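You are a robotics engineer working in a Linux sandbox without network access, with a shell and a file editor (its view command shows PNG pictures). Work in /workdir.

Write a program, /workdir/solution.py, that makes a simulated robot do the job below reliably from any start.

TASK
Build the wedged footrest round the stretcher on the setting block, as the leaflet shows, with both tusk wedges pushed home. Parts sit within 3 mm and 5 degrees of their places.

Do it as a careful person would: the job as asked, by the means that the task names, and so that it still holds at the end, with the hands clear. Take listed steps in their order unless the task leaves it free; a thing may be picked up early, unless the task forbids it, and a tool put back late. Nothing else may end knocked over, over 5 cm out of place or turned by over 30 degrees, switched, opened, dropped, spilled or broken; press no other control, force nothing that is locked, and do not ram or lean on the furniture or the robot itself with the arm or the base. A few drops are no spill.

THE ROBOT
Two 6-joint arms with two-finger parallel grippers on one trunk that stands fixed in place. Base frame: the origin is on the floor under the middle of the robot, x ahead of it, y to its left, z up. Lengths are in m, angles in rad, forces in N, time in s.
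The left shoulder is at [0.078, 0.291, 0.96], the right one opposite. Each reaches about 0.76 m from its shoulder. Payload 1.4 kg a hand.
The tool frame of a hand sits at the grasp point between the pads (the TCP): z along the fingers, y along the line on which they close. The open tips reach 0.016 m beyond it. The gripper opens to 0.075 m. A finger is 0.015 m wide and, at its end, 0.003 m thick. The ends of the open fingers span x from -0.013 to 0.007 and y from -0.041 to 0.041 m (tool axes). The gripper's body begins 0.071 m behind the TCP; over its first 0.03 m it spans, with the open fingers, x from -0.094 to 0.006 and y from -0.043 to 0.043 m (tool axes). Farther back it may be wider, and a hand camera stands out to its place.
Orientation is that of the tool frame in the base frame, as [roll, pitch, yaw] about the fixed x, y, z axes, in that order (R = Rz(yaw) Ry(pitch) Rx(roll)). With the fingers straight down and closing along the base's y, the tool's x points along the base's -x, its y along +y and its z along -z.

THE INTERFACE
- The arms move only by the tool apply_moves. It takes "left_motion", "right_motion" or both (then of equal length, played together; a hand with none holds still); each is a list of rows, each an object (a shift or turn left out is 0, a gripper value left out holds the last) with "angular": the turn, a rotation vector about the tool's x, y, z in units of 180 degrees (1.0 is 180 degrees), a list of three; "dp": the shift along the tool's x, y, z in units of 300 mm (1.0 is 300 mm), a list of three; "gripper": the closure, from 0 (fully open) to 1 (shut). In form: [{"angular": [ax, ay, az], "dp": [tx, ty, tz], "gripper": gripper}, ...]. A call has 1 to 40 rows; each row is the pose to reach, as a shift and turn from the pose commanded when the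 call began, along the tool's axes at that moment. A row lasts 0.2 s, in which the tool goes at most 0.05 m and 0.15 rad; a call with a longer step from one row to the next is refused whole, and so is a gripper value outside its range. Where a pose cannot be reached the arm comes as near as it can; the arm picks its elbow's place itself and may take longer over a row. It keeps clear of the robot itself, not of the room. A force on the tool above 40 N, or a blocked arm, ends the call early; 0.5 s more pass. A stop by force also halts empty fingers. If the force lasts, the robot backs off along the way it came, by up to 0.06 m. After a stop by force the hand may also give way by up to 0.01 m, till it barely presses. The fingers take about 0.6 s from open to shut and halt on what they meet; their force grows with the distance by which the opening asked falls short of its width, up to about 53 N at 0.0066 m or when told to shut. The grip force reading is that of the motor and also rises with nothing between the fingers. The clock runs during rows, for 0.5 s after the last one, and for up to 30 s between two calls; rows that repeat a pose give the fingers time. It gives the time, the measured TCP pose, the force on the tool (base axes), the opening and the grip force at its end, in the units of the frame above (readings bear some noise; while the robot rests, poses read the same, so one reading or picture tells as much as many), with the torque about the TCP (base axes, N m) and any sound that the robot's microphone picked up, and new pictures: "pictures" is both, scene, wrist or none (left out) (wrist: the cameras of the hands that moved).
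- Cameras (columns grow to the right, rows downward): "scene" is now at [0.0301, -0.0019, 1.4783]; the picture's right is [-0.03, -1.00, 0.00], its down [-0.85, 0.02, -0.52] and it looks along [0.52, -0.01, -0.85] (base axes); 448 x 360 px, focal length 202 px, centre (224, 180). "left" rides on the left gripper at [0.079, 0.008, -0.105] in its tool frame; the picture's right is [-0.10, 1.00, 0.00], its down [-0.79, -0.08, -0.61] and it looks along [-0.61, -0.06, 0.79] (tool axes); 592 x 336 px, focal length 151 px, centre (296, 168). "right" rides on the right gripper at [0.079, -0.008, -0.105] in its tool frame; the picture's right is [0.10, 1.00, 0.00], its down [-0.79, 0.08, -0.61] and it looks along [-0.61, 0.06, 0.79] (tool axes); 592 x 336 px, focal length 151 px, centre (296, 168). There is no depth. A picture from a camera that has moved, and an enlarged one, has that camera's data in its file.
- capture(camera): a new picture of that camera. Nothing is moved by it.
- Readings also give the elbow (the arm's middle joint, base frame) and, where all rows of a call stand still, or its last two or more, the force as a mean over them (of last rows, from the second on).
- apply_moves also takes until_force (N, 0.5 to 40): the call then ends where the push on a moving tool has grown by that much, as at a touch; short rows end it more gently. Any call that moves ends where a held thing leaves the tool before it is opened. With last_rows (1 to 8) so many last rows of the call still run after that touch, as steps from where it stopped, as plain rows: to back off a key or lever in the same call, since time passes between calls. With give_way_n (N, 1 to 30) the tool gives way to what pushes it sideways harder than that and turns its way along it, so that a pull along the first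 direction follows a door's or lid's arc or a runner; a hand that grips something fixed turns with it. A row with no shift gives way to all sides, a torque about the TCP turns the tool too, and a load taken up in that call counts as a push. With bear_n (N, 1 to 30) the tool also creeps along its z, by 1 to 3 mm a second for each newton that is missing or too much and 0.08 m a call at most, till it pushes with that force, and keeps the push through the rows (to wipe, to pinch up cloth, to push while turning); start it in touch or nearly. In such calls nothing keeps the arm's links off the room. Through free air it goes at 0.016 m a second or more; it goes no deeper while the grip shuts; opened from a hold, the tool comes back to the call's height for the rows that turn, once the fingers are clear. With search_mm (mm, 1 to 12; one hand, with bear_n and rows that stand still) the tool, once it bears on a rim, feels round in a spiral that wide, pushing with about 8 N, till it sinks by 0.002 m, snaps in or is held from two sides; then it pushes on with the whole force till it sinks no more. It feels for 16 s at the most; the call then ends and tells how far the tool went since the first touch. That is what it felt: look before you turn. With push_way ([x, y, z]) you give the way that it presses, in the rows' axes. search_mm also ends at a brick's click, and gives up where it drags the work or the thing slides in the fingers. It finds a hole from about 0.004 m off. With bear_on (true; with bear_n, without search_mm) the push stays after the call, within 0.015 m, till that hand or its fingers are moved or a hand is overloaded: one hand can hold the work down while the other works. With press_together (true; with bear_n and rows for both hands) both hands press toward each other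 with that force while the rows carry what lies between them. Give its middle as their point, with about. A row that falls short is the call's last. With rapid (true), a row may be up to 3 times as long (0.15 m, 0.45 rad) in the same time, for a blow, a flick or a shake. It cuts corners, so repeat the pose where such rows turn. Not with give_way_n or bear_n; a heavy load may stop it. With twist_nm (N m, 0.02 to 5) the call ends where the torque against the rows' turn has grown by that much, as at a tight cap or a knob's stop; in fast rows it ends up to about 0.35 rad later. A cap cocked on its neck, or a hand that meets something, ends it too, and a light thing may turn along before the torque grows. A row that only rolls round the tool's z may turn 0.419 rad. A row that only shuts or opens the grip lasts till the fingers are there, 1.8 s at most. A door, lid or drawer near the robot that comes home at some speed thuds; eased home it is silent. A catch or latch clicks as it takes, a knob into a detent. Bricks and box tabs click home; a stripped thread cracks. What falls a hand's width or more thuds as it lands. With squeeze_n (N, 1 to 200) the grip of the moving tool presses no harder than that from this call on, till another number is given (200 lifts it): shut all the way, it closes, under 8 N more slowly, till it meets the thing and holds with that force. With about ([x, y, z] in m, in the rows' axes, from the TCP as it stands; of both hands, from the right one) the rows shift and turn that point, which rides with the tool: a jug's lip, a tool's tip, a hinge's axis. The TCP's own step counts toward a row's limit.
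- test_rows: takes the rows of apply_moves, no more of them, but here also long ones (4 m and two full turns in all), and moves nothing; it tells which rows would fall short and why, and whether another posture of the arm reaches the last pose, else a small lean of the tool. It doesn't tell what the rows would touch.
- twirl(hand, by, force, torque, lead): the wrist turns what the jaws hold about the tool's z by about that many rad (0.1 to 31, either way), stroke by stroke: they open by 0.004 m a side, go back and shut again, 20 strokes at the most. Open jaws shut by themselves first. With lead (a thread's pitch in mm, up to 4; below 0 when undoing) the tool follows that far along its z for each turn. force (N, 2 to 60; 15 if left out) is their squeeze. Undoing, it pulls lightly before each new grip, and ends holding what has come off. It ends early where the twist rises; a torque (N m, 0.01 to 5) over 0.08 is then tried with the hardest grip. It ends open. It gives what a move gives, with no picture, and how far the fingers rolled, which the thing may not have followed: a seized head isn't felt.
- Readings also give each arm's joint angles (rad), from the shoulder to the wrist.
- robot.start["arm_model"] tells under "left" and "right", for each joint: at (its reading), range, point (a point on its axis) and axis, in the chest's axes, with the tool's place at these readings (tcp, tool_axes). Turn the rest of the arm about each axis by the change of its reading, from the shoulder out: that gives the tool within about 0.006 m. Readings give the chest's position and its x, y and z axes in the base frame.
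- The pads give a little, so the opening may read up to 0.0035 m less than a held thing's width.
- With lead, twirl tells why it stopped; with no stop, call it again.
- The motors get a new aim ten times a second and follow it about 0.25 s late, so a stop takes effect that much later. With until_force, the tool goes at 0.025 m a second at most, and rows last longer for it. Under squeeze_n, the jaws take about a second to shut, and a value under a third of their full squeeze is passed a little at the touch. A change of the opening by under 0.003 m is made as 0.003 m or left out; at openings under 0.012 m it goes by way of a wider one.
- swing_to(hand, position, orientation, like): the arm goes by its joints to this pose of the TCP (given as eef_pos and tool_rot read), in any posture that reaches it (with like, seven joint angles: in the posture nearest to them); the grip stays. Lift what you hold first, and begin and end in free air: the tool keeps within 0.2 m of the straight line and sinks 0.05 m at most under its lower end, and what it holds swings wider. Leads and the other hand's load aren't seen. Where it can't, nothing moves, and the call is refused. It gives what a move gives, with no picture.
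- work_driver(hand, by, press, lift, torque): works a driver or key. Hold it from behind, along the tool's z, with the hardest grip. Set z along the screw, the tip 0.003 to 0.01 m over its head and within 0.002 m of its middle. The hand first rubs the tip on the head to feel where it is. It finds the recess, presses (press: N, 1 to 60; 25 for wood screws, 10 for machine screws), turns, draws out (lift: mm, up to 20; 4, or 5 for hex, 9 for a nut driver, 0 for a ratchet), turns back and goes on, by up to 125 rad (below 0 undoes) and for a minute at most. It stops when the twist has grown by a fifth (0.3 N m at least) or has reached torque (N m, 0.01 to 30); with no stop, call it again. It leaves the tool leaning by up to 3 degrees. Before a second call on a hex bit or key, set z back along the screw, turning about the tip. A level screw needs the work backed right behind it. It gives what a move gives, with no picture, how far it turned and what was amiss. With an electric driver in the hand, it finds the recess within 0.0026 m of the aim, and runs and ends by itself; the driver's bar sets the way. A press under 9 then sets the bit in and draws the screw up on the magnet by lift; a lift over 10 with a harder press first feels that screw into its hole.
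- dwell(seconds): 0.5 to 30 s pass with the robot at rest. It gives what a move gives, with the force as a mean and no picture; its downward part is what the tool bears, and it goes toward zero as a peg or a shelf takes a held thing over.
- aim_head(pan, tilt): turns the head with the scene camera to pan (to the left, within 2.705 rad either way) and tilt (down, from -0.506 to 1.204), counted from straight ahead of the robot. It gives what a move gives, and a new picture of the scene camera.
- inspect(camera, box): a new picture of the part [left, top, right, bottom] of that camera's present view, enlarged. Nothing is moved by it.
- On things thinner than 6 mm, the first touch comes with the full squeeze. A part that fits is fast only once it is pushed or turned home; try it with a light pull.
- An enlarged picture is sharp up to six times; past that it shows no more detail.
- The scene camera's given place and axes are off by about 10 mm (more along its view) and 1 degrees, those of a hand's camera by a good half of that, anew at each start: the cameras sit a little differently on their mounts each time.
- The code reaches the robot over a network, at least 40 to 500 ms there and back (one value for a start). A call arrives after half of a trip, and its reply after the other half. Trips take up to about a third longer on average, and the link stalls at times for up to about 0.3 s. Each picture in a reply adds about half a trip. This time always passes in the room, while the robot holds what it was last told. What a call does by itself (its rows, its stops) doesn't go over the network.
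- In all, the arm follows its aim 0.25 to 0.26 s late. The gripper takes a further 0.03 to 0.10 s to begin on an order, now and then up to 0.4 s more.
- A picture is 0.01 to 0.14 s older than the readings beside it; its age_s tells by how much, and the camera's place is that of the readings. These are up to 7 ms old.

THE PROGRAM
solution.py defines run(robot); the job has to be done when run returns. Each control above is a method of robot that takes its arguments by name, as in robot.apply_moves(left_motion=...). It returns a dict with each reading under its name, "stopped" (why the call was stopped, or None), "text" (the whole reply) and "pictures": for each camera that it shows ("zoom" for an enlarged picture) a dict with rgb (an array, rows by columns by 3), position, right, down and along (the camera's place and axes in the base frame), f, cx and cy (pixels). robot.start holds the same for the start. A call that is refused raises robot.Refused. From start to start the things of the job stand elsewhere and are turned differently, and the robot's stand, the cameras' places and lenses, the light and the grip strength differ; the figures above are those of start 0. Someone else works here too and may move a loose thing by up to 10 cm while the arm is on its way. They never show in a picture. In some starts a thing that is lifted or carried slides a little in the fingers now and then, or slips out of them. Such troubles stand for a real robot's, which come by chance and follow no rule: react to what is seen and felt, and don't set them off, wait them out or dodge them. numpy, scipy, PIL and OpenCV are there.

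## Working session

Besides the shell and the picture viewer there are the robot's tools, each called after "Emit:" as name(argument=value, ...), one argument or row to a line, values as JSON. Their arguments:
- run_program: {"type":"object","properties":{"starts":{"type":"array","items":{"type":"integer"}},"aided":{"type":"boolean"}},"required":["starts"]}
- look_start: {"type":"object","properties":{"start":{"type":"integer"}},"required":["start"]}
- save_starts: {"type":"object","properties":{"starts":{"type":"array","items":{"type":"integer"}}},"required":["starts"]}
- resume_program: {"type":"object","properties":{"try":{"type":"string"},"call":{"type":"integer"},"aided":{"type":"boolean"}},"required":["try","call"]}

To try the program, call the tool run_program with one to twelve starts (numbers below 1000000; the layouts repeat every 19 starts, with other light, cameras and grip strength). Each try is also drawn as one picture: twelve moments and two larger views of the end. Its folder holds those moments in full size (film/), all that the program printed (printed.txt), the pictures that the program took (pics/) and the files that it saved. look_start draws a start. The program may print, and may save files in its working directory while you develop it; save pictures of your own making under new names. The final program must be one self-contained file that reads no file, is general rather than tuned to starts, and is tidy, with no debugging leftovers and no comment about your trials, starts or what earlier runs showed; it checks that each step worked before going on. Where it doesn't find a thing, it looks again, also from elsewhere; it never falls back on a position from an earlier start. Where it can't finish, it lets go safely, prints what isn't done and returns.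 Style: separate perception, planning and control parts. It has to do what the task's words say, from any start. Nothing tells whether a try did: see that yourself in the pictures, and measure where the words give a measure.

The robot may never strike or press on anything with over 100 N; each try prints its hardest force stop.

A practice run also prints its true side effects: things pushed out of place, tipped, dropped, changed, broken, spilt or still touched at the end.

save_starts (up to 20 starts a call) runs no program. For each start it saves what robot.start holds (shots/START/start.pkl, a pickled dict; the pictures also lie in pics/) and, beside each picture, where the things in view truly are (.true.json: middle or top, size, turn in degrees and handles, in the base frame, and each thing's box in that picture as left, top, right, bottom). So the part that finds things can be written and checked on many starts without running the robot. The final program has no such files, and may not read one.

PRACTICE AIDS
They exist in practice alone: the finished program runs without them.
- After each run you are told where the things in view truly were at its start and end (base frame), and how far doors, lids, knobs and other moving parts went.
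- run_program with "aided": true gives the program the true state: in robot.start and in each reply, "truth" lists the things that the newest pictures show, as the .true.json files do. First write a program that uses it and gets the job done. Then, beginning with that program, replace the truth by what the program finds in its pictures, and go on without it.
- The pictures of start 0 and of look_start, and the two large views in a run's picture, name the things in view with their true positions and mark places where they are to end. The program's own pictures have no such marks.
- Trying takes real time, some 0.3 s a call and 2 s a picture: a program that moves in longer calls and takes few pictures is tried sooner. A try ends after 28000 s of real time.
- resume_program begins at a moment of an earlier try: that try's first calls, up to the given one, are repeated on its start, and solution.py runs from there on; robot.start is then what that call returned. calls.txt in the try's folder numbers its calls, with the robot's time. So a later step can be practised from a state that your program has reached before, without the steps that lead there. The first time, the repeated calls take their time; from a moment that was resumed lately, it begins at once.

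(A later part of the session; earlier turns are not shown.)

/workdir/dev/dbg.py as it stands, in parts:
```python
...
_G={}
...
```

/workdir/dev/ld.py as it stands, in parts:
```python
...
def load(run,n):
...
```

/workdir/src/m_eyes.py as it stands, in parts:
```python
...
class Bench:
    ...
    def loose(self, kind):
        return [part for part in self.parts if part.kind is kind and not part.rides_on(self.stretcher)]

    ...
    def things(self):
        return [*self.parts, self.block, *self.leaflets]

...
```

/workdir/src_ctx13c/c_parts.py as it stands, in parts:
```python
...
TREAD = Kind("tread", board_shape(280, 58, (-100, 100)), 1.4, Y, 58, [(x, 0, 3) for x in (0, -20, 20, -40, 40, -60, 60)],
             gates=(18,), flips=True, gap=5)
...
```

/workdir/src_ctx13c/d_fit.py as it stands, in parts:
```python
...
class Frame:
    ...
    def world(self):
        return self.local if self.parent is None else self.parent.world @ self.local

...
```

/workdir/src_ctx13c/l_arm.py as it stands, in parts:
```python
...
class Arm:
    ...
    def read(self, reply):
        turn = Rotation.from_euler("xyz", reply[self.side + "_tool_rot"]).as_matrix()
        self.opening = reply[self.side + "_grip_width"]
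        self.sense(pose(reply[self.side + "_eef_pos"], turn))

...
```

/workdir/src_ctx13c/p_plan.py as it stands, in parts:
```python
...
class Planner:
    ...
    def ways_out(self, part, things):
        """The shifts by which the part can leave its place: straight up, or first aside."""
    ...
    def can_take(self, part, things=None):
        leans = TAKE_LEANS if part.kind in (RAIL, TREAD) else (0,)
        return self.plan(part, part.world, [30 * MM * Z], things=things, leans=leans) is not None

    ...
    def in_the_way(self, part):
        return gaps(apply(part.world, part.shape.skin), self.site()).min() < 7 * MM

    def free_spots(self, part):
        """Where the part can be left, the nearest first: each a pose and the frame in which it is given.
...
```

```bash
cd /workdir && cat src/p_plan.py
```

```text
# ======================================================================================
# Planning: grips and ways
# ======================================================================================

PAD = 8 * MM
CLUTTER_HEIGHT = 26 * MM
TAKE_LEANS = np.array([0, 6, -6, 12, -12, 18, -18, 24, -24]) * DEG
LEG_WAY = Shape(grain=50).add_box((-10, 74), (-68, 68), (-70, 60))


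def grips_of(kind):
    """All the tool's poses on a part of this kind, in the part's axes, and how far off the best hold each is."""
    yaw = 0 if kind.across is Y else np.pi / 2
    grips = [pose(hold, hand_turn(yaw + flip, tilt)) @ pose(-PAD * Z) for hold in kind.holds
             for flip in ([0, np.pi] if kind.turns == 1 else [0]) for tilt in np.arange(-90, 91, 10) * DEG]
    grips = np.array(grips)
    return grips, np.linalg.norm((grips @ pose(PAD * Z))[:, :3, 3] - kind.holds[0], axis=1)


def fill_in(corners, stride=12 * MM):
    """The poses along straight ways from corner to corner."""
    poses = list(corners[:1])
    for start, end in zip(corners, corners[1:]):
        poses += between(start, end, int(np.linalg.norm(end[:3, 3] - start[:3, 3]) / stride) + 1)
    return np.array(poses)


class Move:
    """How a part gets to a goal: by which arm and grip, and by which shifts it leaves its place.

    For the arm to reach so far, the hand may have to lean about the part's long axis: then take differs
    from grip (both are in the part's axes), or the part arrives turned by lean.
    """

    def __init__(self, part, arm, goal, take=None, grip=None, way_out=None, lean=0 * X, cost=0.0):
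        self.part, self.arm, self.goal, self.take, self.grip = part, arm, goal, take, grip
        self.way_out, self.lean, self.cost = way_out, lean, cost
        self.base, self.place, self.seat, self.gates, self.drop, self.aside = None, goal, None, (), 0.0, 0 * X

    def into(self, base, seat=None, drop=0.0, aside=0 * X):
        """The goal is a drop over a seat on the stretcher or over a hole in the peg holder, not on the table.

        The part comes down to its first gate so far aside.
        """
        self.base, self.seat, self.drop, self.aside, self.cost = base, seat, drop, aside, self.cost + 100 * drop
        self.place = shifted(inverse(base.world) @ self.goal, -drop * Z)
        self.gates = self.part.kind.gates if seat else [13 * MM]
        return self

    def is_awkward(self):
        return np.linalg.norm(self.lean) > 7 * DEG or abs(self.grip[0, 3]) > 90 * MM or self.drop > 6 * MM


class Planner:
    def __init__(self, rig, bench):
        self.rig, self.bench, self.caution = rig, bench, 1.0
        self.shunned = []

    @property
    def least_room(self):
        return 0.08 * self.caution

    @contextlib.contextmanager
    def cautious(self, factor):
        """Plan with all margins so many times as wide."""
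        self.caution *= factor
        yield
        self.caution /= factor

    def hand_gap(self, arm, angles, opening, things):
        """For each set of angles, how much room the arm has beyond a margin that grows away from the fingertips."""
        frames = arm.frames(angles)
        hand = np.vstack([PALM.skin, apply(arm.camera.local, CAMERA.skin),
                          *(shape.skin + sign * opening / 2 * Y for sign, shape in FINGERS.items())])
        links = [apply(frames[:, index], link.shape.skin) for index, link in enumerate(arm.links, 1)]
        points = np.concatenate([apply(frames[:, 6], hand), *links[1:]], axis=1)
        margins = np.full(points.shape[1], 12 * MM)
        margins[:len(hand)] = 1.2 * MM + 0.04 * (16 * MM - hand[:, 2])
        ground = TABLE + CLUTTER_HEIGHT * min(self.caution, 1) * self.bench.table.at(self.bench.table.clutter, points)
        room = np.minimum(gaps(points, things), points[..., 2] - ground) - margins * self.caution
        outermost = np.vstack([apply(arm.camera.local, CAMERA.box_corners()), hand[len(PALM.skin) + len(CAMERA.skin)::3]])
        return np.minimum(room.min(axis=1), self.body_gap(arm, angles, outermost) - 2 * MM * self.caution)

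    def body_gap(self, arm, angles, points):
        """How far points of the hand stay from the trunk and the upper arm, as the robot itself reckons it."""
        frames = arm.chain.frames(angles)
        local = apply(np.linalg.inv(frames[:, 1]) @ frames[:, 6], points)
        from_arm = np.linalg.norm(local - np.clip(local[..., 2:], 0, arm.chain.lengths[1]) * Z, axis=-1) - 55 * MM
        return np.minimum(gaps(apply(frames[:, 6], points), [self.rig.trunk]), from_arm).min(axis=1)

    def climb(self, arm, tool, shifts, top=TRAVEL_HEIGHT):
        """The tool's corners through the shifts and then up to the top, drawn in as far as the arm needs."""
        corners = [tool] + [shifted(tool, shift) for shift in shifts]
        inward = unit((arm.chain.base[:3, 3] - tool[:3, 3]) * (1, 1, 0))
        up = max(top - corners[-1][2, 3], 20 * MM) * Z
        tops = np.array([shifted(corners[-1], up + pull * inward) for pull in np.arange(0, 0.1, 0.01)])
        return corners + [tops[np.argmax(arm.angles_for(tops)[1] > self.least_room)]]

    def is_clear(self, arm, corners, opening, things):
        angles, room = arm.angles_for(fill_in(corners))
        return room.min() > self.least_room and self.hand_gap(arm, angles, opening, things).min() > 0

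    def ways_out(self, part, things):
        """The shifts by which the part can leave its place: straight up, or first aside."""
        load = np.vstack([apply(other.world, other.shape.skin) for other in self.bench.with_riders(part)])
        things = [thing for thing in things if not thing.rides_on(part) and thing is not part.parent]
        needed = min(3 * MM, gaps(load, things).min() - 0.5 * MM)
        height = (30 if part.parent is None else 40) * MM * Z

        def room(shifts):
            return gaps(load + shifts[:, None], things, 12 * MM).min(axis=1)

        rises = np.outer(np.arange(0, 100, 8) * MM, Z)
        if room(rises).min() > needed:
            return [[height]]
        ways = []
        for angle in np.arange(16) * np.pi / 8:
            for aside in np.outer(np.arange(15, 240, 15) * MM, rotation(angle * Z) @ part.world[:3, 0]) + 4 * MM * Z:
                if room(aside[None])[0] < needed:
                    break
                above = room(aside + rises)
                if above.min() > needed and above[4:].min() > 8 * MM:
                    ways.append([4 * MM * Z, aside, aside + height])
                    break
        return sorted(ways, key=lambda way: np.linalg.norm(way[-1]))

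    def plan(self, part, goal, way_in, arms=None, things=None, leans=(0,), stays=False):
        """The handiest move of the part to the goal pose among the things, or None. One that stays is not lifted."""
        kind, start, count = part.kind, part.world, len(part.kind.symmetries)
        things = self.bench.things() if things is None else things
        others = [thing for thing in things if not thing.rides_on(part)]
        grips, off_centre = grips_of(kind)
        take_leans = TAKE_LEANS if kind in (RAIL, TREAD) else (0,)
        options = []
        for arm in arms or self.rig.arms:
            takes, take_costs = self.stances(arm, start, kind, grips, take_leans, 30 * MM)
            gives, give_costs = self.stances(arm, goal, kind, grips, leans, way_in[-1][2])
            sight = gaps((grips @ arm.camera.local)[:, :3, 3], [Frame(np.eye(4), kind.shape)])
            blinded = np.where(sight < 18 * MM, np.inf, 50 * (40 * MM - sight))
            totals = take_costs.min(axis=1) + give_costs.min(axis=1) + off_centre * 25 + blinded
            options += [(totals[index], arm, grips[index], takes[index], take_costs[index], gives[index], give_costs[index])
                        for index in np.flatnonzero(np.isfinite(totals))]
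        ways_out = self.ways_out(part, things) if options and not stays else [[30 * MM * Z]]

        def handy(arm, tools, costs, opening, obstacles):
            ranked = np.argsort(costs)[:min(14, np.isfinite(costs).sum())]
            return ranked[self.hand_gap(arm, arm.angles_for(tools[ranked])[0], opening, obstacles) > 0]

        best, least = None, np.inf
        for total, arm, grip, takes, take_costs, gives, give_costs in sorted(options, key=lambda option: option[0]):
            if total > least - 0.05 or not ways_out:
                break
            take_options = handy(arm, takes, take_costs, kind.opening, things)
            give_options = handy(arm, gives, give_costs, kind.width + 6 * MM, others) if len(take_options) else ()
            give = next((index for index in give_options
                         if self.is_clear(arm, self.climb(arm, gives[index], way_in), kind.width, others)
                         and self.is_clear(arm, self.climb(arm, gives[index], [20 * MM * Z]), kind.width + 6 * MM, others)),
                        None)
            take, way_out = next(((index, way) for index in (() if give is None else take_options)
                                  if self.is_clear(arm, self.climb(arm, takes[index], [30 * MM * Z]), kind.opening, things)
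                                  for way in ways_out
                                  if self.is_clear(arm, self.climb(arm, takes[index], way), kind.width, others)), (None, None))
            cost = np.inf if take is None else total + take_costs[take] - take_costs.min() + give_costs[give] - give_costs.min()
            if cost < least:
                own, other = kind.symmetries[take % count], kind.symmetries[give % count]
                best, least = Move(part, arm, goal @ other @ inverse(own), inverse(start) @ takes[take], own @ grip,
                                   way_out, leans[give // count] * goal[:3, 0], cost), cost
        return best

    def stances(self, arm, place, kind, grips, leans, rise):
        """For each grip, the tool's poses on a part at this place, and how awkward each is for the arm."""
        places = [turned_about(place, place[:3, 3], lean * place[:3, 0]) @ kind.symmetries for lean in leans]
        tools = np.concatenate(places) @ grips[:, None]
        room = np.minimum(arm.angles_for(tools)[1], arm.angles_for(pose(rise * Z) @ tools)[1])
        tilt = np.arctan2(-tools[..., 2, 0], -tools[..., 2, 2])
        costs = np.abs(tilt - 10 * DEG) + 4 * np.maximum(0.4 - room, 0) + 25 * np.repeat(np.abs(leans), len(kind.symmetries))
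        costs += 20 * np.maximum(TRUNK.high[0] + 25 * MM - (tools @ arm.camera.local)[..., 0, 3], 0)
        for other in self.shunned:
            near = np.linalg.norm(tools[..., :2, 3] - other[:2, 3], axis=-1) < 25 * MM
            costs += 1.5 * (near & (np.abs(tools[..., :3, :3] - other[:3, :3]).max(axis=(-2, -1)) < 0.25))
        return tools, np.where((room > self.least_room) & (np.abs(tilt) < 75 * DEG), costs, np.inf)

    def plan_fitting(self, part, seat, things=None):
        """The move that brings a part to the seat or, if it is a leg, before its tenon."""
        kind, stretcher = part.kind, self.bench.stretcher
        goal = stretcher.world @ place_of(*seat)
        if kind is LEG:
            outward = LEG_RUN * goal[:3, 0]
            way_in, stays = [outward, outward + 30 * MM * Z], part is self.bench.occupant(seat)
            move = self.plan(part, goal, way_in, [self.rig.arms[seat[1] > 0]], things, stays=stays)
            return move and move.into(stretcher, seat)
        leans = np.array([0, 2, 4, 6, 9]) * DEG if kind in (RAIL, TREAD) else (0,)
        aside = 11 * MM * goal[:3, 0] * (kind is WEDGE)
        for drop in kind.drops:
            above = (kind.gates[0] - drop + 12 * MM) * Z
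            move = self.plan(part, shifted(goal, drop * Z), [above, above + aside], things=things, leans=leans)
            if move:
                return move.into(stretcher, seat, drop, aside)
        return None

    def plan_press(self, seat):
        """The arm, and its tool's pose on the part, with which the shut fingertips best push it down into its seat."""
        bench, kind, place = self.bench, seat[0], place_of(*seat)
        part, alongs = bench.occupant(seat), {WEDGE: (2, 5), PEG: (0,)}.get(kind, (0, -40, 40, -80, 80))
        points = apply(place, [(along * MM, 0, kind.shape.high[2]) for along in alongs])
        points = apply(bench.stretcher.world, points + bench.stray_of(seat, points))
        yaws = yaw_of(bench.stretcher.world) + np.arange(0, 360, 15) * DEG
        stances = list(itertools.product(points, yaws, np.arange(-10, 51, 10) * DEG))
        tools = np.array([pose(point, hand_turn(yaw, tilt)) @ pose(-16 * MM * Z) for point, yaw, tilt in stances])
        costs = np.array([abs(tilt) - 100 * point[2] for point, _, tilt in stances])
        others, options = [thing for thing in bench.things() if thing is not part], []
        for arm in self.rig.arms:
            room = np.minimum(*(arm.angles_for(pose(height * Z) @ tools)[1] for height in (-0.06, 0.04)))
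            options += [(cost + 4 * max(0.4 - spare, 0), arm, tool)
                        for cost, tool, spare in zip(costs, tools, room) if spare > self.least_room]
        for _, arm, tool in sorted(options, key=lambda option: option[0]):
            if self.is_clear(arm, self.climb(arm, shifted(tool, -bench.height_in(seat) * Z), [30 * MM * Z]), 3 * MM, others):
                return arm, inverse(part.world) @ tool
        raise NoWay(f"the fingertips do not get at the {part.name}")

    def is_handy(self, part, seat):
        move = self.plan_fitting(part, seat)
        return move is not None and not move.is_awkward()

    def to_come(self, kinds):
        """The parts of these kinds as they will stand in the footrest."""
        return [Frame(place_of(*seat), seat[0].shape, self.bench.stretcher) for seat in SEATS if seat[0] in kinds]

    def site(self):
        """The room that the legs need to slide on."""
        return [Frame(place_of(LEG, end), LEG_WAY, self.bench.stretcher) for end in SIGNS]

    def can_serve(self, parts, seats):
        """Whether the parts can be shared out so that one can be brought to each seat."""
        possible = functools.cache(lambda part, seat: self.plan_fitting(part, seat) is not None)
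        return any(all(map(possible, order, seats)) for order in itertools.permutations(parts))

    def can_take(self, part, things=None):
        leans = TAKE_LEANS if part.kind in (RAIL, TREAD) else (0,)
        return self.plan(part, part.world, [30 * MM * Z], things=things, leans=leans) is not None

    def stays_handy(self, part):
        """Whether the part, or what it holds, can still be taken when the footrest has grown beside it."""
        bench = self.bench
        if part.kind is LEG:
            return self.can_serve(bench.loose(LEG), bench.open_seats(LEG))
        things = [thing for thing in bench.things() if thing not in bench.loose(LEG)]
        if part.kind is not HOLDER:
            return self.can_take(part, things + self.to_come((LEG, WEDGE, RAIL, TREAD)))
        return all(self.can_take(rider, things + self.to_come([LEG] if rider.kind is WEDGE else [LEG, WEDGE, RAIL]))
                   for rider in bench.with_riders(part) if rider is not part)

    def in_the_way(self, part):
        return gaps(apply(part.world, part.shape.skin), self.site()).min() < 7 * MM

    def free_spots(self, part):
        """Where the part can be left, the nearest first: each a pose and the frame in which it is given.

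        Pegs and wedges go into the holder, other parts on the bare table, clear of all things and of the
        site. The peg holder is no part of the footrest, so it gets only as far as a nudge.
        """
        bench, nudge = self.bench, part.kind is HOLDER
        if part.kind in IN_HOLDER:
            return [(place, bench.holder) for place in bench.free_sockets(part)]
        start = bench.holder_home if nudge else part.world
        reach, pitch, turns = (38 * MM, 6 * MM, np.arange(-20, 21, 4)) if nudge else (0.6, 25 * MM, np.arange(-90, 90, 15))
        shifts = np.arange(-(reach // pitch), reach // pitch + 1) * pitch
        steps = np.array([step for step in itertools.product(shifts, shifts, turns * DEG) if np.hypot(*step[:2]) < reach])
        steps = steps[np.argsort(np.hypot(steps[:, 0], steps[:, 1]) + 0.06 * np.abs(steps[:, 2]))]
        spots = axis_turns(2, steps[:, 2] + yaw_of(start))
        spots[:, :3, 3] = np.c_[start[:2, 3] + steps[:, :2], np.full(len(steps), part.kind.lies_at)]
        outline = np.unique(np.round(part.shape.skin * (1, 1, 0) / (10 * MM)), axis=0, return_index=True)[1]
        points, table = apply(spots, part.shape.skin[outline]), bench.table
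        on_table = nudge | (table.at(table.bare, points).min(axis=1) > 15 * MM)
        spots, points = spots[on_table], points[on_table]
        others = [thing for thing in bench.things() if not thing.rides_on(part)] + self.site()
        others += [] if nudge else self.to_come([TREAD])
        clear = gaps(points, others).min(axis=1) if len(spots) else np.zeros(0)
        margins = (12 * MM, 8 * MM, 4 * MM) if nudge else (30 * MM, 15 * MM)
        return [(spot, None) for least in margins for spot in spots[clear > least]]

    def plan_shift(self, part, good):
        """A move of the part to a free spot, for which good() holds when the part lies there, best with room to spare."""
        tried, moves, apart = [], [], {HOLDER: 12, PEG: 1, WEDGE: 1}.get(part.kind, 45) * MM
        for spot, base in self.free_spots(part) if self.can_take(part) else ():
            ends = apply(spot, part.shape.box_corners())
            if any(np.abs(ends - other).max() < apart for other in tried):
                continue
            tried.append(ends)
            with part.imagined(spot, base):
                suits, goal = good(), part.world
            move = suits and self.plan(part, goal, [30 * MM * Z])
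            if move:
                with part.imagined(spot, base), self.cautious(1.5):
                    move.cost += 0.1 * len(moves) + (0 if good() else 1.5)
                moves.append(move.into(base) if base else move)
            if len(tried) > 120 or any(move.cost < 1.2 + 0.4 * len(moves) for move in moves):
                break
        return min(moves, key=lambda move: move.cost, default=None)

    def plan_deposit(self, arm, part, grip, spots, drop=0.0):
        """A move that leaves the part a drop over the first of the spots that the arm gets to with this grip, or None."""
        others = [thing for thing in self.bench.things() if not thing.rides_on(part)]
        goals = np.array([Frame(spot, parent=base).world for spot, base in spots]).reshape(-1, 1, 4, 4) @ part.kind.symmetries
        goals = pose(drop * Z) @ goals
        tools = pose(2 * MM * Z * part.tumbled) @ goals @ grip
        for spot, turn in np.argwhere(arm.angles_for(tools)[1] > 1.5 * self.least_room)[:300]:
            if self.is_clear(arm, self.climb(arm, tools[spot, turn], [30 * MM * Z]), part.kind.width + 8 * MM, others):
                move, base = Move(part, arm, goals[spot, turn]), spots[spot][1]
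                return move.into(base, drop=drop) if base else move
        return None

    def plan_return(self, arm):
        """A move that leaves the held part where it came from or at another free spot, with the grip as it is."""
        part, origin = arm.held, arm.origin
        with part.imagined(origin.local, origin.parent):
            spots = self.free_spots(part)
            if abs(part.world[2, 3] - part.kind.lies_at) < 0.1 * MM and not self.in_the_way(part):
                spots.insert(0, (part.world, None))
        for factor, drop in ((1, 0), (0.6, 0), (0.2, 0), (0.2, 4), (0.2, 9), (0.2, 16), (0.2, 30)):
            with self.cautious(factor):
                move = self.plan_deposit(arm, part, inverse(part.local), spots, drop * MM)
            if move:
                return move
        raise NoWay(f"there is no spot to put the {part.name} down")

    def plan_meeting(self, giver, part, take):
        """Where the giver best holds out a fallen part, and a grip by which the other hand can then stand it up."""
        taker, proper, random = self.rig.other(giver), part.kind.proper, np.random.default_rng(0)
        others = [thing for thing in self.bench.things() if thing is not part]
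        tools = np.array([pose(point, turn) for point, turn in zip(
            random.uniform((0.33, -0.08, 0.98), (0.5, 0.08, 1.08), (3000, 3)), Rotation.random(3000, random).as_matrix())])
        angles, room = giver.angles_for(tools)
        room = np.minimum(room, giver.angles_for(tools @ pose(-BACK_OFF * Z))[1])
        chosen = np.flatnonzero(room > 3 * self.least_room)
        chosen = chosen[self.hand_gap(giver, angles[chosen], part.kind.width, others) > 20 * MM]
        grips, off_centre = grips_of(proper)
        tilts = np.arctan2(-grips[:, 2, 0], -grips[:, 2, 2])
        costs = np.repeat(25 * off_centre + np.abs(tilts - 10 * DEG), len(proper.symmetries))
        grips = (proper.symmetries @ grips[:, None]).reshape(-1, 4, 4)
        stand_in = Part(proper, part.world @ inverse(part.kind.axes))
        spots = self.free_spots(stand_in)
        stand_in.local, stand_in.parent = inverse(take) @ inverse(part.kind.axes), giver.hand
        for grip in grips[np.argsort(costs)[:150]]:
            ways = (tools[chosen] @ stand_in.local @ grip)[:, None] @ np.array([pose(-back * Z) for back in (0, 0.03, BACK_OFF)])
            reaches, spare = taker.angles_for(ways)
            spare = np.minimum(spare.min(axis=1), room[chosen])
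            for index in np.argsort(-spare)[:min(3, (spare > 3 * self.least_room).sum())]:
                with giver.imagined(angles[chosen[index]]), self.cautious(2):
                    gap = self.hand_gap(taker, reaches[index], proper.opening, [*others, *giver.all_parts(), stand_in]).min()
                if gap > 0:
                    with part.imagined(NOWHERE, None), self.cautious(1.2):
                        if self.plan_deposit(taker, stand_in, grip, spots):
                            return tools[chosen[index]], grip
                    break
        return None

    def plan_righting(self, part):
        """The move that lifts a fallen part, the tool's pose in which it is held out, and the other hand's grip."""
        moves = filter(None, (self.plan(part, part.world, [30 * MM * Z], [arm]) for arm in self.rig.arms))
        for move in sorted(moves, key=lambda move: move.cost):
            meeting = self.plan_meeting(move.arm, part, move.take)
            if meeting:
                return move, *meeting
        return None

    def lookouts(self, points, count):
        """Arms and tool poses from which their cameras see the points best, each adding to those before it."""
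        things, random, options = self.bench.things(), np.random.default_rng(0), []
        for arm in self.rig.arms:
            draws = random.uniform((0.25, -0.1, 0.92, -2, -0.3, -0.6), (0.65, 0.5, 1.0, 2, 0.3, 0), (700, 6))
            tools = np.array([pose((x, arm.sign * y, z), rotation(lean * Y) @ hand_turn(yaw, tilt))
                              for x, y, z, yaw, tilt, lean in draws])
            angles, room = arm.angles_for(tools)
            for index in np.flatnonzero(room > 3 * self.least_room)[:100]:
                camera = tools[index] @ arm.camera.local
                right, down, depth = apply(inverse(camera), points).T
                hidden = np.any([hidden_by(thing, camera[:3, 3], points) for thing in things], axis=0)
                seen = (np.abs(right) < 1.5 * depth) & (-depth < down) & (down < 0) & (depth < 0.4) & ~hidden
                if self.hand_gap(arm, angles[[index]], FULL_OPENING, things)[0] > 15 * MM:
                    options.append((arm, tools[index], seen / np.hypot(np.hypot(right, down), depth)))
        if not options:
            raise NoWay("there is no place to look from")
        weights = np.ones(len(points))
        for _ in range(count):
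            arm, tool, seen = max(options, key=lambda option: weights @ option[2])
            weights[seen > 0] *= 0.2
            yield arm, tool

    def route(self, arm, tool, opening):
        """Joint angles that lead the arm, with what it holds, to the tool pose."""
        end, room = arm.angles_for(tool)
        if room < 0:
            raise NoWay(f"the {arm.side} arm does not reach that far")
        held = self.bench.with_riders(arm.hand)
        things = [thing for thing in self.bench.things() if thing not in held] + self.rig.other(arm).all_parts()
        load = [apply(inverse(arm.hand.world) @ part.world, part.shape.skin[::3]) for part in held]

        def slack(vias):
            corners = [arm.angles, *vias, end]
            angles = np.vstack([np.linspace(a, b, int(np.abs(b - a).max() / 0.06) + 2) for a, b in zip(corners, corners[1:])])
            tools = arm.frames(angles)[:, 6]
            free = self.hand_gap(arm, angles, opening, things)
            for skin in load:
                points = apply(tools, skin)
                free = np.minimum(free, np.minimum(gaps(points, [*things, self.rig.trunk]), points[..., 2] - TABLE).min(axis=1))
            way = np.r_[0, np.cumsum(np.linalg.norm(np.diff(tools[:, :3, 3], axis=0), axis=1))]
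            wanted = np.minimum(np.minimum(free[0] + 0.1 * way, free[-1] + 0.1 * (way[-1] - way)) - 3 * MM, 18 * MM)
            return (free - wanted).min(), (free - min(free[0], free[-1], 3 * MM)).min()

        random, best = np.random.default_rng(0), (-np.inf, None)
        ends = arm.frames(np.array([arm.angles, end]))[:, 6]
        for attempt in range(150):
            vias = []
            if attempt:
                shifts = random.uniform((-0.12, -0.06, 0), (0.03, 0.06, 0.14), (2, 3)) * min(1, 0.3 + attempt / 15)
                vias, room = arm.angles_for(np.array([shifted(*pair) for pair in zip(ends, shifts)]))
                if room.min() < self.least_room:
                    continue
            spare, least = slack(vias)
            if spare >= 0:
                return [*vias, end]
            if least >= -1 * MM and spare > best[0]:
                best = spare, [*vias, end]
        if best[1] is None:
            raise NoWay(f"no free way for the {arm.side} arm")
        return best[1]
```

```bash
cd /workdir && cat dev/t57.py; cat dev/ld.py; ls runs/042_start197 | head -40; cat src/c_parts.py
```

```text
"""plans with and without clutter, from the first state of runs"""
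exec(open('/workdir/dev/ld.py').read())
exec('def dry'+open('/workdir/dev/t42.py').read().split('def dry')[1].split("if __name__")[0]); _G['quiet']=True
import io,contextlib
for run in sys.argv[1:]:
    res=[]
    for c in (0,1):
        J=load(run,pickle.load(open(f'/workdir/runs/{run}/states.pkl','rb'))[0]['n']); t=J.bench.table; free=(t.bare>0).astype(np.uint8)
        top=cv2.fillConvexPoly(np.zeros_like(free),cv2.convexHull(cv2.findNonZero(free)),1)
        t.clutter=c*cv2.dilate(cv2.erode(top,np.ones((17,17)))*(free==0),np.ones((5,5)))
        o=io.StringIO(); t0=time.time()
        with contextlib.redirect_stdout(o): r=dry(J)
        res.append((r+' | '+' '.join(l.split()[1] for l in o.getvalue().splitlines() if 'SHIFT' in l),round(time.time()-t0)))
    print(run[4:],int(run[9:])%19,res[0],*(['\n      ->  ',res[1]] if res[0][0]!=res[1][0] else ['same',res[1][1]]),flush=True)
exec(open('/workdir/dev/t17.py').read().split("if __name__")[0])
def loadlog(run):
    L=pickle.load(open(f'/workdir/runs/{run}/log.pkl','rb')); return L
def dec(p): return dict(p,rgb=cv2.imdecode(p['rgb'],1))
def load(run,n):
    L=loadlog(run); st=dict(L[0]['r']); st['pictures']={k:dec(p) for k,p in st['pictures'].items()}
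    _G['rec']=F=Fake(st); J=Job(F); b=J.bench
    S=[s for s in pickle.load(open(f'/workdir/runs/{run}/states.pkl','rb')) if s['n']<=n][-1]
    fr=[*b.parts,*[a.hand for a in J.rig.arms]]
    for p,(l,i) in zip(b.parts,S['parts']): p.local,p.parent=l,None if i is None else fr[i]
    b.block.parent=None; b.block.local,b.holder_home=S['block'],S['home']; b.table=FakeTable(S['block']); b.table.bare=S['bare'].astype(float)
    b.leaflets=[Frame(l,Shape(grain=100).add_solid(k/MM),name='leaflet') for l,k in S['leaflets']]; J.eyes.head.local=S['head']
    for a,d in zip(J.rig.arms,S['arms']):
        a.state,a.covariance,a.opening,a.rest,a.rest_place=d['state'],d['covariance'],d['opening'],d['rest'],d['rest_place']; a.camera.local=d['mount']; a.sense(d['reading']); a.command=a.reading
    def put(m): print('   SHIFT',m.part.name,m.arm.side,'lean',round(np.linalg.norm(difference(m.take,m.grip)[3:])/DEG),np.round(m.way_out[-1]*1e3),_six(difference(m.goal,m.part.world))[[0,1,5]]); m.part.local,m.part.parent=m.place,m.base
    J.skills.pick=lambda m:None; J.skills.deliver=put; J.L=L
    return J
def relook(run,n,snap=None):
    """replay the look that ended at call n"""
    J=load(run,max(n,pickle.load(open(f'/workdir/runs/{run}/states.pkl','rb'))[0]['n'])); b=J.bench; fr=[*b.parts,*[a.hand for a in J.rig.arms]]
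    S=snap or [s for s in pickle.load(open(f'/workdir/runs/{run}/snaps.pkl','rb')) if s['n']<n][-1]
    for p,(l,i) in zip(b.parts,S['parts']): p.local,p.parent=l,None if i is None else fr[i]
    J.eyes.head.local=S['head']
    for a,d in zip(J.rig.arms,S['arms']):
        a.state,a.covariance,a.opening,a.rest,a.rest_place=d['state'],d['covariance'],d['opening'],d['rest'],d['rest_place']; a.camera.local=d['mount']; a.sense(d['reading']); a.held=None if d['held'] is None else b.parts[d['held']]
    it=iter(J.L[S['n']+1:]); J.eyes.samples['scene']=dec(J.L[6]['r']['pictures']['scene']) if 'scene' in J.L[6]['r']['pictures'] else J.eyes.samples['scene']
    J.eyes.enlarge=lambda *a:dec(next(it)['r']['pictures']['zoom'])
    arm=J.rig.arms[S['arm']=='right']
    J.go=lambda:J.eyes.look(arm,S['focus'],S['close'],{b.parts[i]:v for i,v in S['doubts'].items()},**S['k'])
    return J
calls.txt
dbg.txt
film
film.png
log.pkl
looks.pkl
map_0016.jpg
map_0071.jpg
map_0080.jpg
map_0089.jpg
map_0098.jpg
map_0107.jpg
ov_0020.jpg
ov_0023.jpg
ov_0028.jpg
ov_0032.jpg
ov_0037.jpg
ov_0039.jpg
ov_0046.jpg
ov_0049.jpg
ov_0051.jpg
ov_0059.jpg
pics
printed.txt
snaps.pkl
solution.py
states.pkl


TABLE = 0.74


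class Kind:
    """A sort of part: its shape, the turns after which it looks the same, and how the fingers take it.

    They close along the axis across, on the given width, from a gap to either side, with their pads
    at one of the holds. It goes into its seat from above and must find an opening at each of the heights
    called gates. If the hand has no room down there, it lets go at one of the heights called drops.
    """

    def __init__(self, name, shape, weight, across, width, holds=(), gates=(0,), drops=(0,), turns=2, flips=False, gap=7):
        self.name, self.shape, self.weight, self.across, self.turns = name, shape, weight, across, turns
        self.width, self.holds, self.gates, self.gap = width * MM, np.array(holds) * MM, np.array(gates) * MM, gap * MM
        self.drops, self.opening, self.lies_at = np.array(drops) * MM, self.width + 2 * self.gap, TABLE - shape.low[2]
        self.symmetries = np.array([pose(turn=rotation(2 * np.pi * step / turns * Z) @ rotation(flip * np.pi * X))
                                    for flip in range(1 + flips) for step in range(turns)])
        self.proper, self.axes, self.fallen = self, np.eye(4), []

    def may_fall(self, up, across, width, holds):
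        """Add a way in which it may come to lie, as a kind of its own with axes of its own."""
        axes = np.array([np.cross(unit(across), unit(up)), unit(across), unit(up)]).T
        holds = [hold @ axes + rise * Z for rise in (0, 2) for hold in np.array(holds)]
        kind = Kind(self.name, self.shape.turned(axes), self.weight, Y, width, holds, turns=1, gap=6)
        kind.proper, kind.axes = self, pose(turn=axes)
        self.fallen.append(kind)


def leg_shape():
    shape = Shape()
    radius = (42.5 ** 2 + 25.6 ** 2) / (2 * 25.6)
    arch = [(radius * np.sin(angle), -34.3 - radius + radius * np.cos(angle))
            for angle in np.linspace(0, np.arcsin(42.5 / radius), 9)]
    notch = [(59.5, 60), (58.8, 59.2), (58.8, 44), (45.9, 44), (45.9, 59.2), (45.2, 60)]
    shape.add_plate(mirrored(arch + [(68, -60), (68, 60)] + notch), (Y, Z, X), 10)
    shape.add_plate(rectangle((-21.2, 21.2), (-10.6, 9.2)), (Y, Z, X), 10, hole=True)
    for side in (1, -1):
        shape.add_plate(circle((0, side * 35), 5.6), (X, Y, Z), 60, hole=True, faces=(1,))
        for ys, zs in (((43, 68), (-60, 44)), ((59.2, 68), (44, 60)), ((21.5, 44), (-38, 44))):
            shape.add_box((-10, 10), side * np.array(ys), zs)
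    return shape.add_box((-10, 10), (-45.5, 45.5), (9.5, 60)).add_box((-10, 10), (-39, 39), (-33, -11.5))


def stretcher_shape():
    shape = Shape()
    tenon = [(90, -28), (90, -20), (141, -20), (142, -19), (142, 19), (141, 20), (90, 20), (90, 28)]
    shape.add_plate(mirrored(tenon), (X, Y, Z), 9)
    for side in (1, -1):
        shape.add_plate(rectangle((side * 108.8, side * 123.5), (-6.8, 6.8)), (X, Y, Z), 9, hole=True, faces=(1,))
    shape.add_box((-90, 90), (-28, 28), (-9, 9)).add_box((-142, 142), (-19.5, 19.5), (-9, 9))
    return shape


def rail_shape():
    shape = Shape()
    notch = [(88.4, -16), (89.4, -15), (89.4, 0), (110.8, 0), (110.8, -15), (111.8, -16)]
    shape.add_plate(mirrored(notch + [(130, -16), (130, 16)]), (X, Z, Y), 6)
    for xs, zs in (((-130, 130), (0, 16)), ((-88, 88), (-16, 0)), ((112, 130), (-16, 0)), ((-130, -112), (-16, 0))):
        shape.add_box(xs, (-6, 6), zs)
    return shape


def board_shape(length, width, holes=()):
    shape = Shape()
    shape.add_plate(rectangle((-length / 2, length / 2), (-width / 2, width / 2)), (X, Y, Z), 9)
    for hole in holes:
        shape.add_plate(circle((hole, 0), 5.4), (X, Y, Z), 9, hole=True)
    return shape.add_box((-length / 2, length / 2), (-width / 2, width / 2), (-9, 9))


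def wedge_shape():
    """Its straight face, which belongs against the leg, looks along -x."""
    return Shape(grain=5).add_convex([(x, y, z) for x, z in ((-8, 32), (8, 32), (-8, -32), (1, -32)) for y in (-6, 6)])


def peg_shape():
    rings = ((3.8, -20), (4.9, -18.9), (4.9, 18.9), (3.8, 20))
    return Shape(grain=5).add_convex([(x, y, z) for radius, z in rings for x, y in circle((0, 0), radius, 16)], 0.6)


STRETCHER = Kind("stretcher", stretcher_shape(), 1.2, Y, 56, [(0, 0, 6)])
STRETCHER.lies_at += 50 * MM
LEG = Kind("leg", leg_shape(), 1.4, X, 20, [(0, y, 38) for y in (0, -12, 12, -24, 24)])
RAIL = Kind("rail", rail_shape(), 0.45, Y, 12, [(x, 0, 2) for x in (0, -20, 20, -40, 40, -60, 60, -78, 78, -118, 118)],
            gates=(32, 16))
TREAD = Kind("tread", board_shape(280, 58, (-100, 100)), 1.4, Y, 58, [(x, 0, 3) for x in (0, -20, 20, -40, 40, -60, 60)],
             gates=(18,), flips=True, gap=5)
HOLDER = Kind("peg holder", board_shape(271, 48), 1.3, Y, 48, [(x, 0, 3) for x in (0, -44, 44, -88, 88)])
WEDGE = Kind("wedge", wedge_shape(), 0.06, Y, 12, [(x, 0, z) for z in (24, 28) for x in (0, 2, 4, 6)], gates=(33,),
             drops=(0, 5, 10, 17), turns=1, gap=6)
PEG = Kind("peg", peg_shape(), 0.02, Y, 10, [(0, 0, 14)], gates=(22,), turns=24, flips=True, gap=6)
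LEG.may_fall(X, Z, 25, [(1, y, -23) for y in (7, -7)])
RAIL.may_fall(Y, Z, 32, [(x, 3.5, 0) for x in (60, -60, 78, -78, 40, -40)])
RAIL.may_fall(-Z, Y, 12, [(x, 0, -2) for x in (60, -60, 78, -78, 40, -40)])
PEG.may_fall(X, Y, 10, [(4.5, 0, z) for z in (-13, 13)])
WEDGE.may_fall(X, Y, 12, [(1.5, 0, -20)])
WEDGE.may_fall((-64, 0, 7), Y, 12, [(-7.3, 0, -20)])
WEDGE.may_fall(Y, (64, 0, -3.5), 11, [(-2.8, 3.5, -20)])
WEDGE.may_fall(-Y, (64, 0, -3.5), 11, [(-2.8, -3.5, -20)])
BLOCK = Shape().add_box((-46, 46), (-36, 36), (-59, -4))

IN_HOLDER = {PEG: [pose((x * MM, 0, 17 * MM)) for x in (-66, -22, 22, 66)],
             WEDGE: [upright((x * MM, 0, 28 * MM), yaw) @ pose(2.8 * MM * X) for yaw in (0, np.pi) for x in (-111.5, 111.5)]}


def place_of(kind, end=0, side=0):
    """Where a part belongs, in the stretcher's axes: at which end, and to which side."""
    along, across, up = {LEG: (100, 0, 1), WEDGE: (118, 0, 6.5), RAIL: (0, 52.5, 45),
                         PEG: (100, 35, 59), TREAD: (0, 35, 70)}[kind]
    return upright(np.array([end * along, side * across, up]) * MM, np.pi if end < 0 else 0)


SIGNS = (1, -1)
SEATS = [*((LEG, end, 0) for end in SIGNS), *((WEDGE, end, 0) for end in SIGNS), *((RAIL, 0, side) for side in SIGNS),
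         *((PEG, end, side) for side in SIGNS for end in SIGNS), *((TREAD, 0, side) for side in SIGNS)]
```

View /workdir/runs/042_start197/map_0071.jpg

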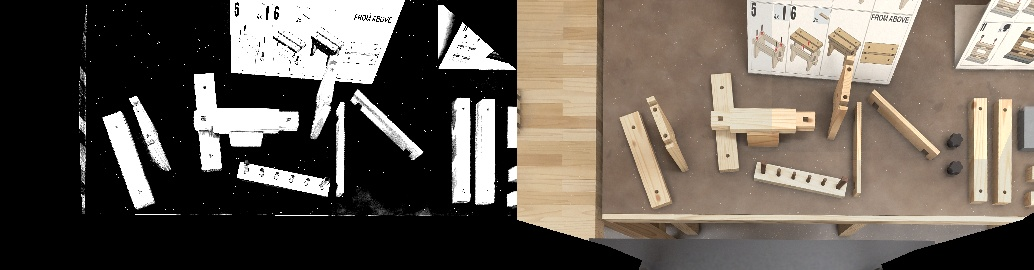

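```bash
cd /workdir && cat dev/t42.py; grep -n "class FakeTable" -A14 dev/t17.py; grep -n "def mark_bare" -A22 src/e_survey.py; ls runs | grep -E "start(7|26|45|64|83|102|121|140|159|178|197)$"
```

```text
"""offline planner with arm errors of real runs: t42.py layouts first last"""
exec(open('/workdir/dev/t17.py').read().split("if __name__")[0])
_G['quiet']=True; REAL=pickle.load(open('/workdir/dev/real.pkl','rb'))
def real(l,i):
    R=REAL[i]; J=make(l); b=J.bench; W=R['W']
    for p in [*b.parts,b.block,*b.leaflets]:
        if p.parent is None: p.local=W@p.local
    b.holder_home=b.holder.world
    for a,(state,mount) in zip(J.rig.arms,R['arms']): a.chain=Chain(R['st'],a.side); a.state=state; a.camera.local=mount
    return J
def dry(J):
    b=J.bench; out=[]
    def loosen(f):
        for c in (1,.65,.42,.3,.3):
            J.planner.caution=c
            try:
                r=f()
                if c<1: out.append(f'<<c{c}>>')
                return r
            except NoWay as e: err=e
        raise err
    try:
        loosen(J.clear_site)
        for seat in [SEATS[1],SEATS[0]]+SEATS[2:]:
            m=loosen(lambda:J.choose(seat)); t=m.part.world@m.grip; m.part.parent,m.part.local=b.stretcher,m.place
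            out.append(f"{seat[0].name[0]}{m.arm.side[0].upper()}{np.arctan2(-t[2,0],-t[2,2])/DEG:.0f}"+(f'/L{np.linalg.norm(m.lean)/DEG:.0f}' if m.lean.any() else '')+(f'/T{np.linalg.norm(difference(m.take,m.grip)[3:])/DEG:.0f}' if np.abs(m.take-m.grip).max()>0.01 else '')+('*' if len(m.way_out)>1 else '')+(f'/D{m.drop*1e3:.0f}' if m.drop else ''))
    except Trouble as e: out.append('FAIL '+str(e))
    return ' '.join(out)
if __name__=='__main__':
  for l in map(int,sys.argv[1].split(',')):
    for i in range(int(sys.argv[2]),min(len(REAL),int(sys.argv[3]))):
        t0=time.time(); print('layout',l,'real',i,dry(real(l,i)),f'{time.time()-t0:.0f}s')
11:class FakeTable(TableMap):
12-    def __init__(s,st):
13-        P=s.points(0)-st[:3,3]; ok=(P[...,0]>-0.27)&(P[...,0]<0.3)&(P[...,1]>-0.52)&(P[...,1]<0.47)
14-        s.bare=cv2.distanceTransform(ok.astype(np.uint8),cv2.DIST_L2,3)*s.CELL; s.clutter=np.zeros(ok.shape,np.uint8)
15-def make(s):
16-    _G['rec']=F=Fake(pickle.load(open(f'/workdir/shots/{s}/start.pkl','rb'))); J=Job(F); b=J.bench; T=layout(s); used=[]
17-    P=lambda t:upright(t['centre'],t['yaw']*DEG)
18-    for p in b.parts:
19-        if p.parent is None:
20-            c=[t for t in T if KINDS.get(t['name']) is p.kind and t not in used]
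21-            if c: p.local=P(c[0]); used.append(c[0])
22-            else:
23-                a,c=[P(t) for t in T if t['name']=='tusk wedge']; p.local=upright(np.r_[(a[:2,3]+c[:2,3])/2-0.0028*a[:2,0],0.749],yaw_of(a))
24-    b.block.attach(None); st=b.stretcher.world; b.table=FakeTable(st)
25-    b.leaflets=[Frame(upright((st[0,3]+0.16,st[1,3],0.74),0),Shape(grain=100).add_solid([(x,y,z) for x,z in ((0,0),(95,275),(200,275),(200,0)) for y in (-250,250)]))]
99:    def mark_bare(self, parts):
100-        """For each cell, how far it is from where the table isn't seen to be bare, and whether other things lie there.
101-
102-        The parts don't count.
103-        """
104-        free = self.plain | cv2.dilate(self.covered(parts, TABLE).astype(np.uint8), np.ones((11, 11)))
105-        free = cv2.morphologyEx(free, cv2.MORPH_CLOSE, np.ones((5, 5))) * self.top
106-        self.bare = cv2.distanceTransform(np.pad(free[1:-1, 1:-1], 1), cv2.DIST_L2, 3) * self.CELL
107-        self.clutter = cv2.dilate(cv2.erode(self.top.astype(np.uint8), np.ones((17, 17))) * (free == 0), np.ones((5, 5)))
108-
109-    def evidence(self, heights, known, walnut):
110-        """For each cell, whether unknown wood fills it between the heights: 1 if so, 0 if not, a half if that doesn't show."""
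111-        return np.min([np.where(self.covered(known, height) | ~self.colours(height).any(axis=2), 0.5 - 0.4 * walnut,
112-                                self.wood(height, walnut)) for height in heights], axis=0)
113-
114-    def find_leaflets(self):
115-        """The leaflets, as wedges that rise backward from the near edges of the large white patches.
116-
117-        They are so tall that their patches reach the map's far edge, unlike that of wood in glaring light.
118-        """
119-        ratio = self.colours(TABLE) / self.table_colour
120-        white = ((ratio[..., 2] > 1.45) & (ratio[..., 2] > 1.17 * ratio[..., 0])).astype(np.uint8)
121-        white = cv2.morphologyEx(white, cv2.MORPH_OPEN, np.ones((2, 2)))
014_start26
017_start64
020_start83
022_start83
025_start102
027_start121
029_start121
035_start140
037_start159
039_start178
042_start197
```

```bash
cd /workdir && cat > dev/t58.py <<'EOF'
exec(open('/workdir/dev/ld.py').read())
_G['quiet']=True
def ld(run,n,c=1):
    J=load(run,n); t=J.bench.table; free=(t.bare>0).astype(np.uint8)
    top=cv2.fillConvexPoly(np.zeros_like(free),cv2.convexHull(cv2.findNonZero(free)),1)
    t.clutter=c*cv2.dilate(cv2.erode(top,np.ones((17,17)))*(free==0),np.ones((5,5)))
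    return J
if __name__=='__main__':
  run=sys.argv[1]
  for n in map(int,sys.argv[2].split(',')):
   for c in (1,0):
    J=ld(run,n,c); b=J.bench; P=J.planner
    tr=[p for p in b.loose(TREAD) if P.in_the_way(p)][0]
    print('n',n,'clutter',c,'tread',np.round(tr.world[:3,3]*1e3))
    for caution in (1,.65,.42,.3):
        P.caution=caution; t0=time.time()
        ways=P.ways_out(tr,b.things())
        print(' caution',caution,'ways',[np.round(w[-1]*1e3).tolist() for w in ways],'can_take',P.can_take(tr),'spots',len(P.free_spots(tr)),round(time.time()-t0,1))
EOF
python3 dev/t58.py 042_start197 34,71; python3 dev/t58.py 039_start178 36 2>&1 | tail -10; grep -n -E "shift|Trouble|found" runs/039_start178/printed.txt runs/037_start159/dbg.txt runs/035_start140/dbg.txt | head -30
```

```text
n 34 clutter 1 tread [521. 123. 749.]
 caution 1 ways [[149.0, 13.0, 34.0], [147.0, 76.0, 34.0], [-209.0, -18.0, 34.0]] can_take False spots 521 1.8
 caution 0.65 ways [[149.0, 13.0, 34.0], [147.0, 76.0, 34.0], [-209.0, -18.0, 34.0]] can_take False spots 521 2.0
 caution 0.42 ways [[149.0, 13.0, 34.0], [147.0, 76.0, 34.0], [-209.0, -18.0, 34.0]] can_take False spots 521 1.8
 caution 0.3 ways [[149.0, 13.0, 34.0], [147.0, 76.0, 34.0], [-209.0, -18.0, 34.0]] can_take False spots 521 1.8
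n 34 clutter 0 tread [521. 123. 749.]
 caution 1 ways [[149.0, 13.0, 34.0], [147.0, 76.0, 34.0], [-209.0, -18.0, 34.0]] can_take False spots 521 1.6
 caution 0.65 ways [[149.0, 13.0, 34.0], [147.0, 76.0, 34.0], [-209.0, -18.0, 34.0]] can_take False spots 521 1.7
 caution 0.42 ways [[149.0, 13.0, 34.0], [147.0, 76.0, 34.0], [-209.0, -18.0, 34.0]] can_take False spots 521 1.7
 caution 0.3 ways [[149.0, 13.0, 34.0], [147.0, 76.0, 34.0], [-209.0, -18.0, 34.0]] can_take False spots 521 1.7
n 71 clutter 1 tread [522. 123. 749.]
 caution 1 ways [[-6.0, 75.0, 34.0], [27.0, 86.0, 34.0], [-42.0, 80.0, 34.0], [68.0, 80.0, 34.0], [-80.0, 68.0, 34.0], [149.0, 13.0, 34.0], [146.0, 76.0, 34.0], [-186.0, 59.0, 34.0], [-209.0, -18.0, 34.0]] can_take True spots 498 1.2
 caution 0.65 ways [[-6.0, 75.0, 34.0], [27.0, 86.0, 34.0], [-42.0, 80.0, 34.0], [68.0, 80.0, 34.0], [-80.0, 68.0, 34.0], [149.0, 13.0, 34.0], [146.0, 76.0, 34.0], [-186.0, 59.0, 34.0], [-209.0, -18.0, 34.0]] can_take True spots 498 1.2
 caution 0.42 ways [[-6.0, 75.0, 34.0], [27.0, 86.0, 34.0], [-42.0, 80.0, 34.0], [68.0, 80.0, 34.0], [-80.0, 68.0, 34.0], [149.0, 13.0, 34.0], [146.0, 76.0, 34.0], [-186.0, 59.0, 34.0], [-209.0, -18.0, 34.0]] can_take True spots 498 1.2
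 caution 0.3 ways [[-6.0, 75.0, 34.0], [27.0, 86.0, 34.0], [-42.0, 80.0, 34.0], [68.0, 80.0, 34.0], [-80.0, 68.0, 34.0], [149.0, 13.0, 34.0], [146.0, 76.0, 34.0], [-186.0, 59.0, 34.0], [-209.0, -18.0, 34.0]] can_take True spots 498 1.2
n 71 clutter 0 tread [522. 123. 749.]
 caution 1 ways [[-6.0, 75.0, 34.0], [27.0, 86.0, 34.0], [-42.0, 80.0, 34.0], [68.0, 80.0, 34.0], [-80.0, 68.0, 34.0], [149.0, 13.0, 34.0], [146.0, 76.0, 34.0], [-186.0, 59.0, 34.0], [-209.0, -18.0, 34.0]] can_take True spots 498 1.3
 caution 0.65 ways [[-6.0, 75.0, 34.0], [27.0, 86.0, 34.0], [-42.0, 80.0, 34.0], [68.0, 80.0, 34.0], [-80.0, 68.0, 34.0], [149.0, 13.0, 34.0], [146.0, 76.0, 34.0], [-186.0, 59.0, 34.0], [-209.0, -18.0, 34.0]] can_take True spots 498 1.2
 caution 0.42 ways [[-6.0, 75.0, 34.0], [27.0, 86.0, 34.0], [-42.0, 80.0, 34.0], [68.0, 80.0, 34.0], [-80.0, 68.0, 34.0], [149.0, 13.0, 34.0], [146.0, 76.0, 34.0], [-186.0, 59.0, 34.0], [-209.0, -18.0, 34.0]] can_take True spots 498 1.1
 caution 0.3 ways [[-6.0, 75.0, 34.0], [27.0, 86.0, 34.0], [-42.0, 80.0, 34.0], [68.0, 80.0, 34.0], [-80.0, 68.0, 34.0], [149.0, 13.0, 34.0], [146.0, 76.0, 34.0], [-186.0, 59.0, 34.0], [-209.0, -18.0, 34.0]] can_take True spots 498 1.2
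Traceback (most recent call last):
  File "/workdir/dev/t58.py", line 12, in <module>
    J=ld(run,n,c); b=J.bench; P=J.planner
  File "/workdir/dev/t58.py", line 4, in ld
    J=load(run,n); t=J.bench.table; free=(t.bare>0).astype(np.uint8)
  File "<string>", line 6, in load
  File "<string>", line 3, in loadlog
FileNotFoundError: [Errno 2] No such file or directory: '/workdir/runs/039_start178/log.pkl'
runs/039_start178/printed.txt:1:Trouble: the tread can't be got out of the way
runs/037_start159/dbg.txt:8:[34] found s(494,3,-90) p(356,-108,-101) l(550,-208,82) r(516,-407,47) t(407,348,20) l(445,233,82) r(442,-273,0) t(521,115,5)
runs/037_start159/dbg.txt:9:[34] >> shift leg 
runs/037_start159/dbg.txt:20:[59] >> shift tread 
runs/037_start159/dbg.txt:21:[59] >> shift tread 
runs/037_start159/dbg.txt:22:Trouble: the tread can't be got out of the way
runs/037_start159/dbg.txt:28:[71] found s(495,3,-90) p(355,-109,-101) l(550,-208,82) r(515,-407,47) t(407,348,21) l(446,259,113) r(441,-273,0) t(521,116,6)
runs/037_start159/dbg.txt:29:[71] >> shift tread 
runs/037_start159/dbg.txt:32:Trouble: the tread is not where it was
runs/037_start159/dbg.txt:43:[102] found s(495,3,-90) p(355,-108,-101) l(550,-208,82) r(515,-407,47) t(407,348,21) l(446,258,113) r(441,-273,0) t(587,189,5)
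runs/037_start159/dbg.txt:44:[102] >> shift tread 
runs/035_start140/dbg.txt:8:[33] found s(505,-13,-90) p(366,-123,-101) l(457,219,82) r(523,-422,47) t(421,334,20) l(559,-223,82) r(450,-288,-0) t(532,100,5)
runs/035_start140/dbg.txt:9:[33] >> shift leg 
runs/035_start140/dbg.txt:35:[60] >> shift tread 
```

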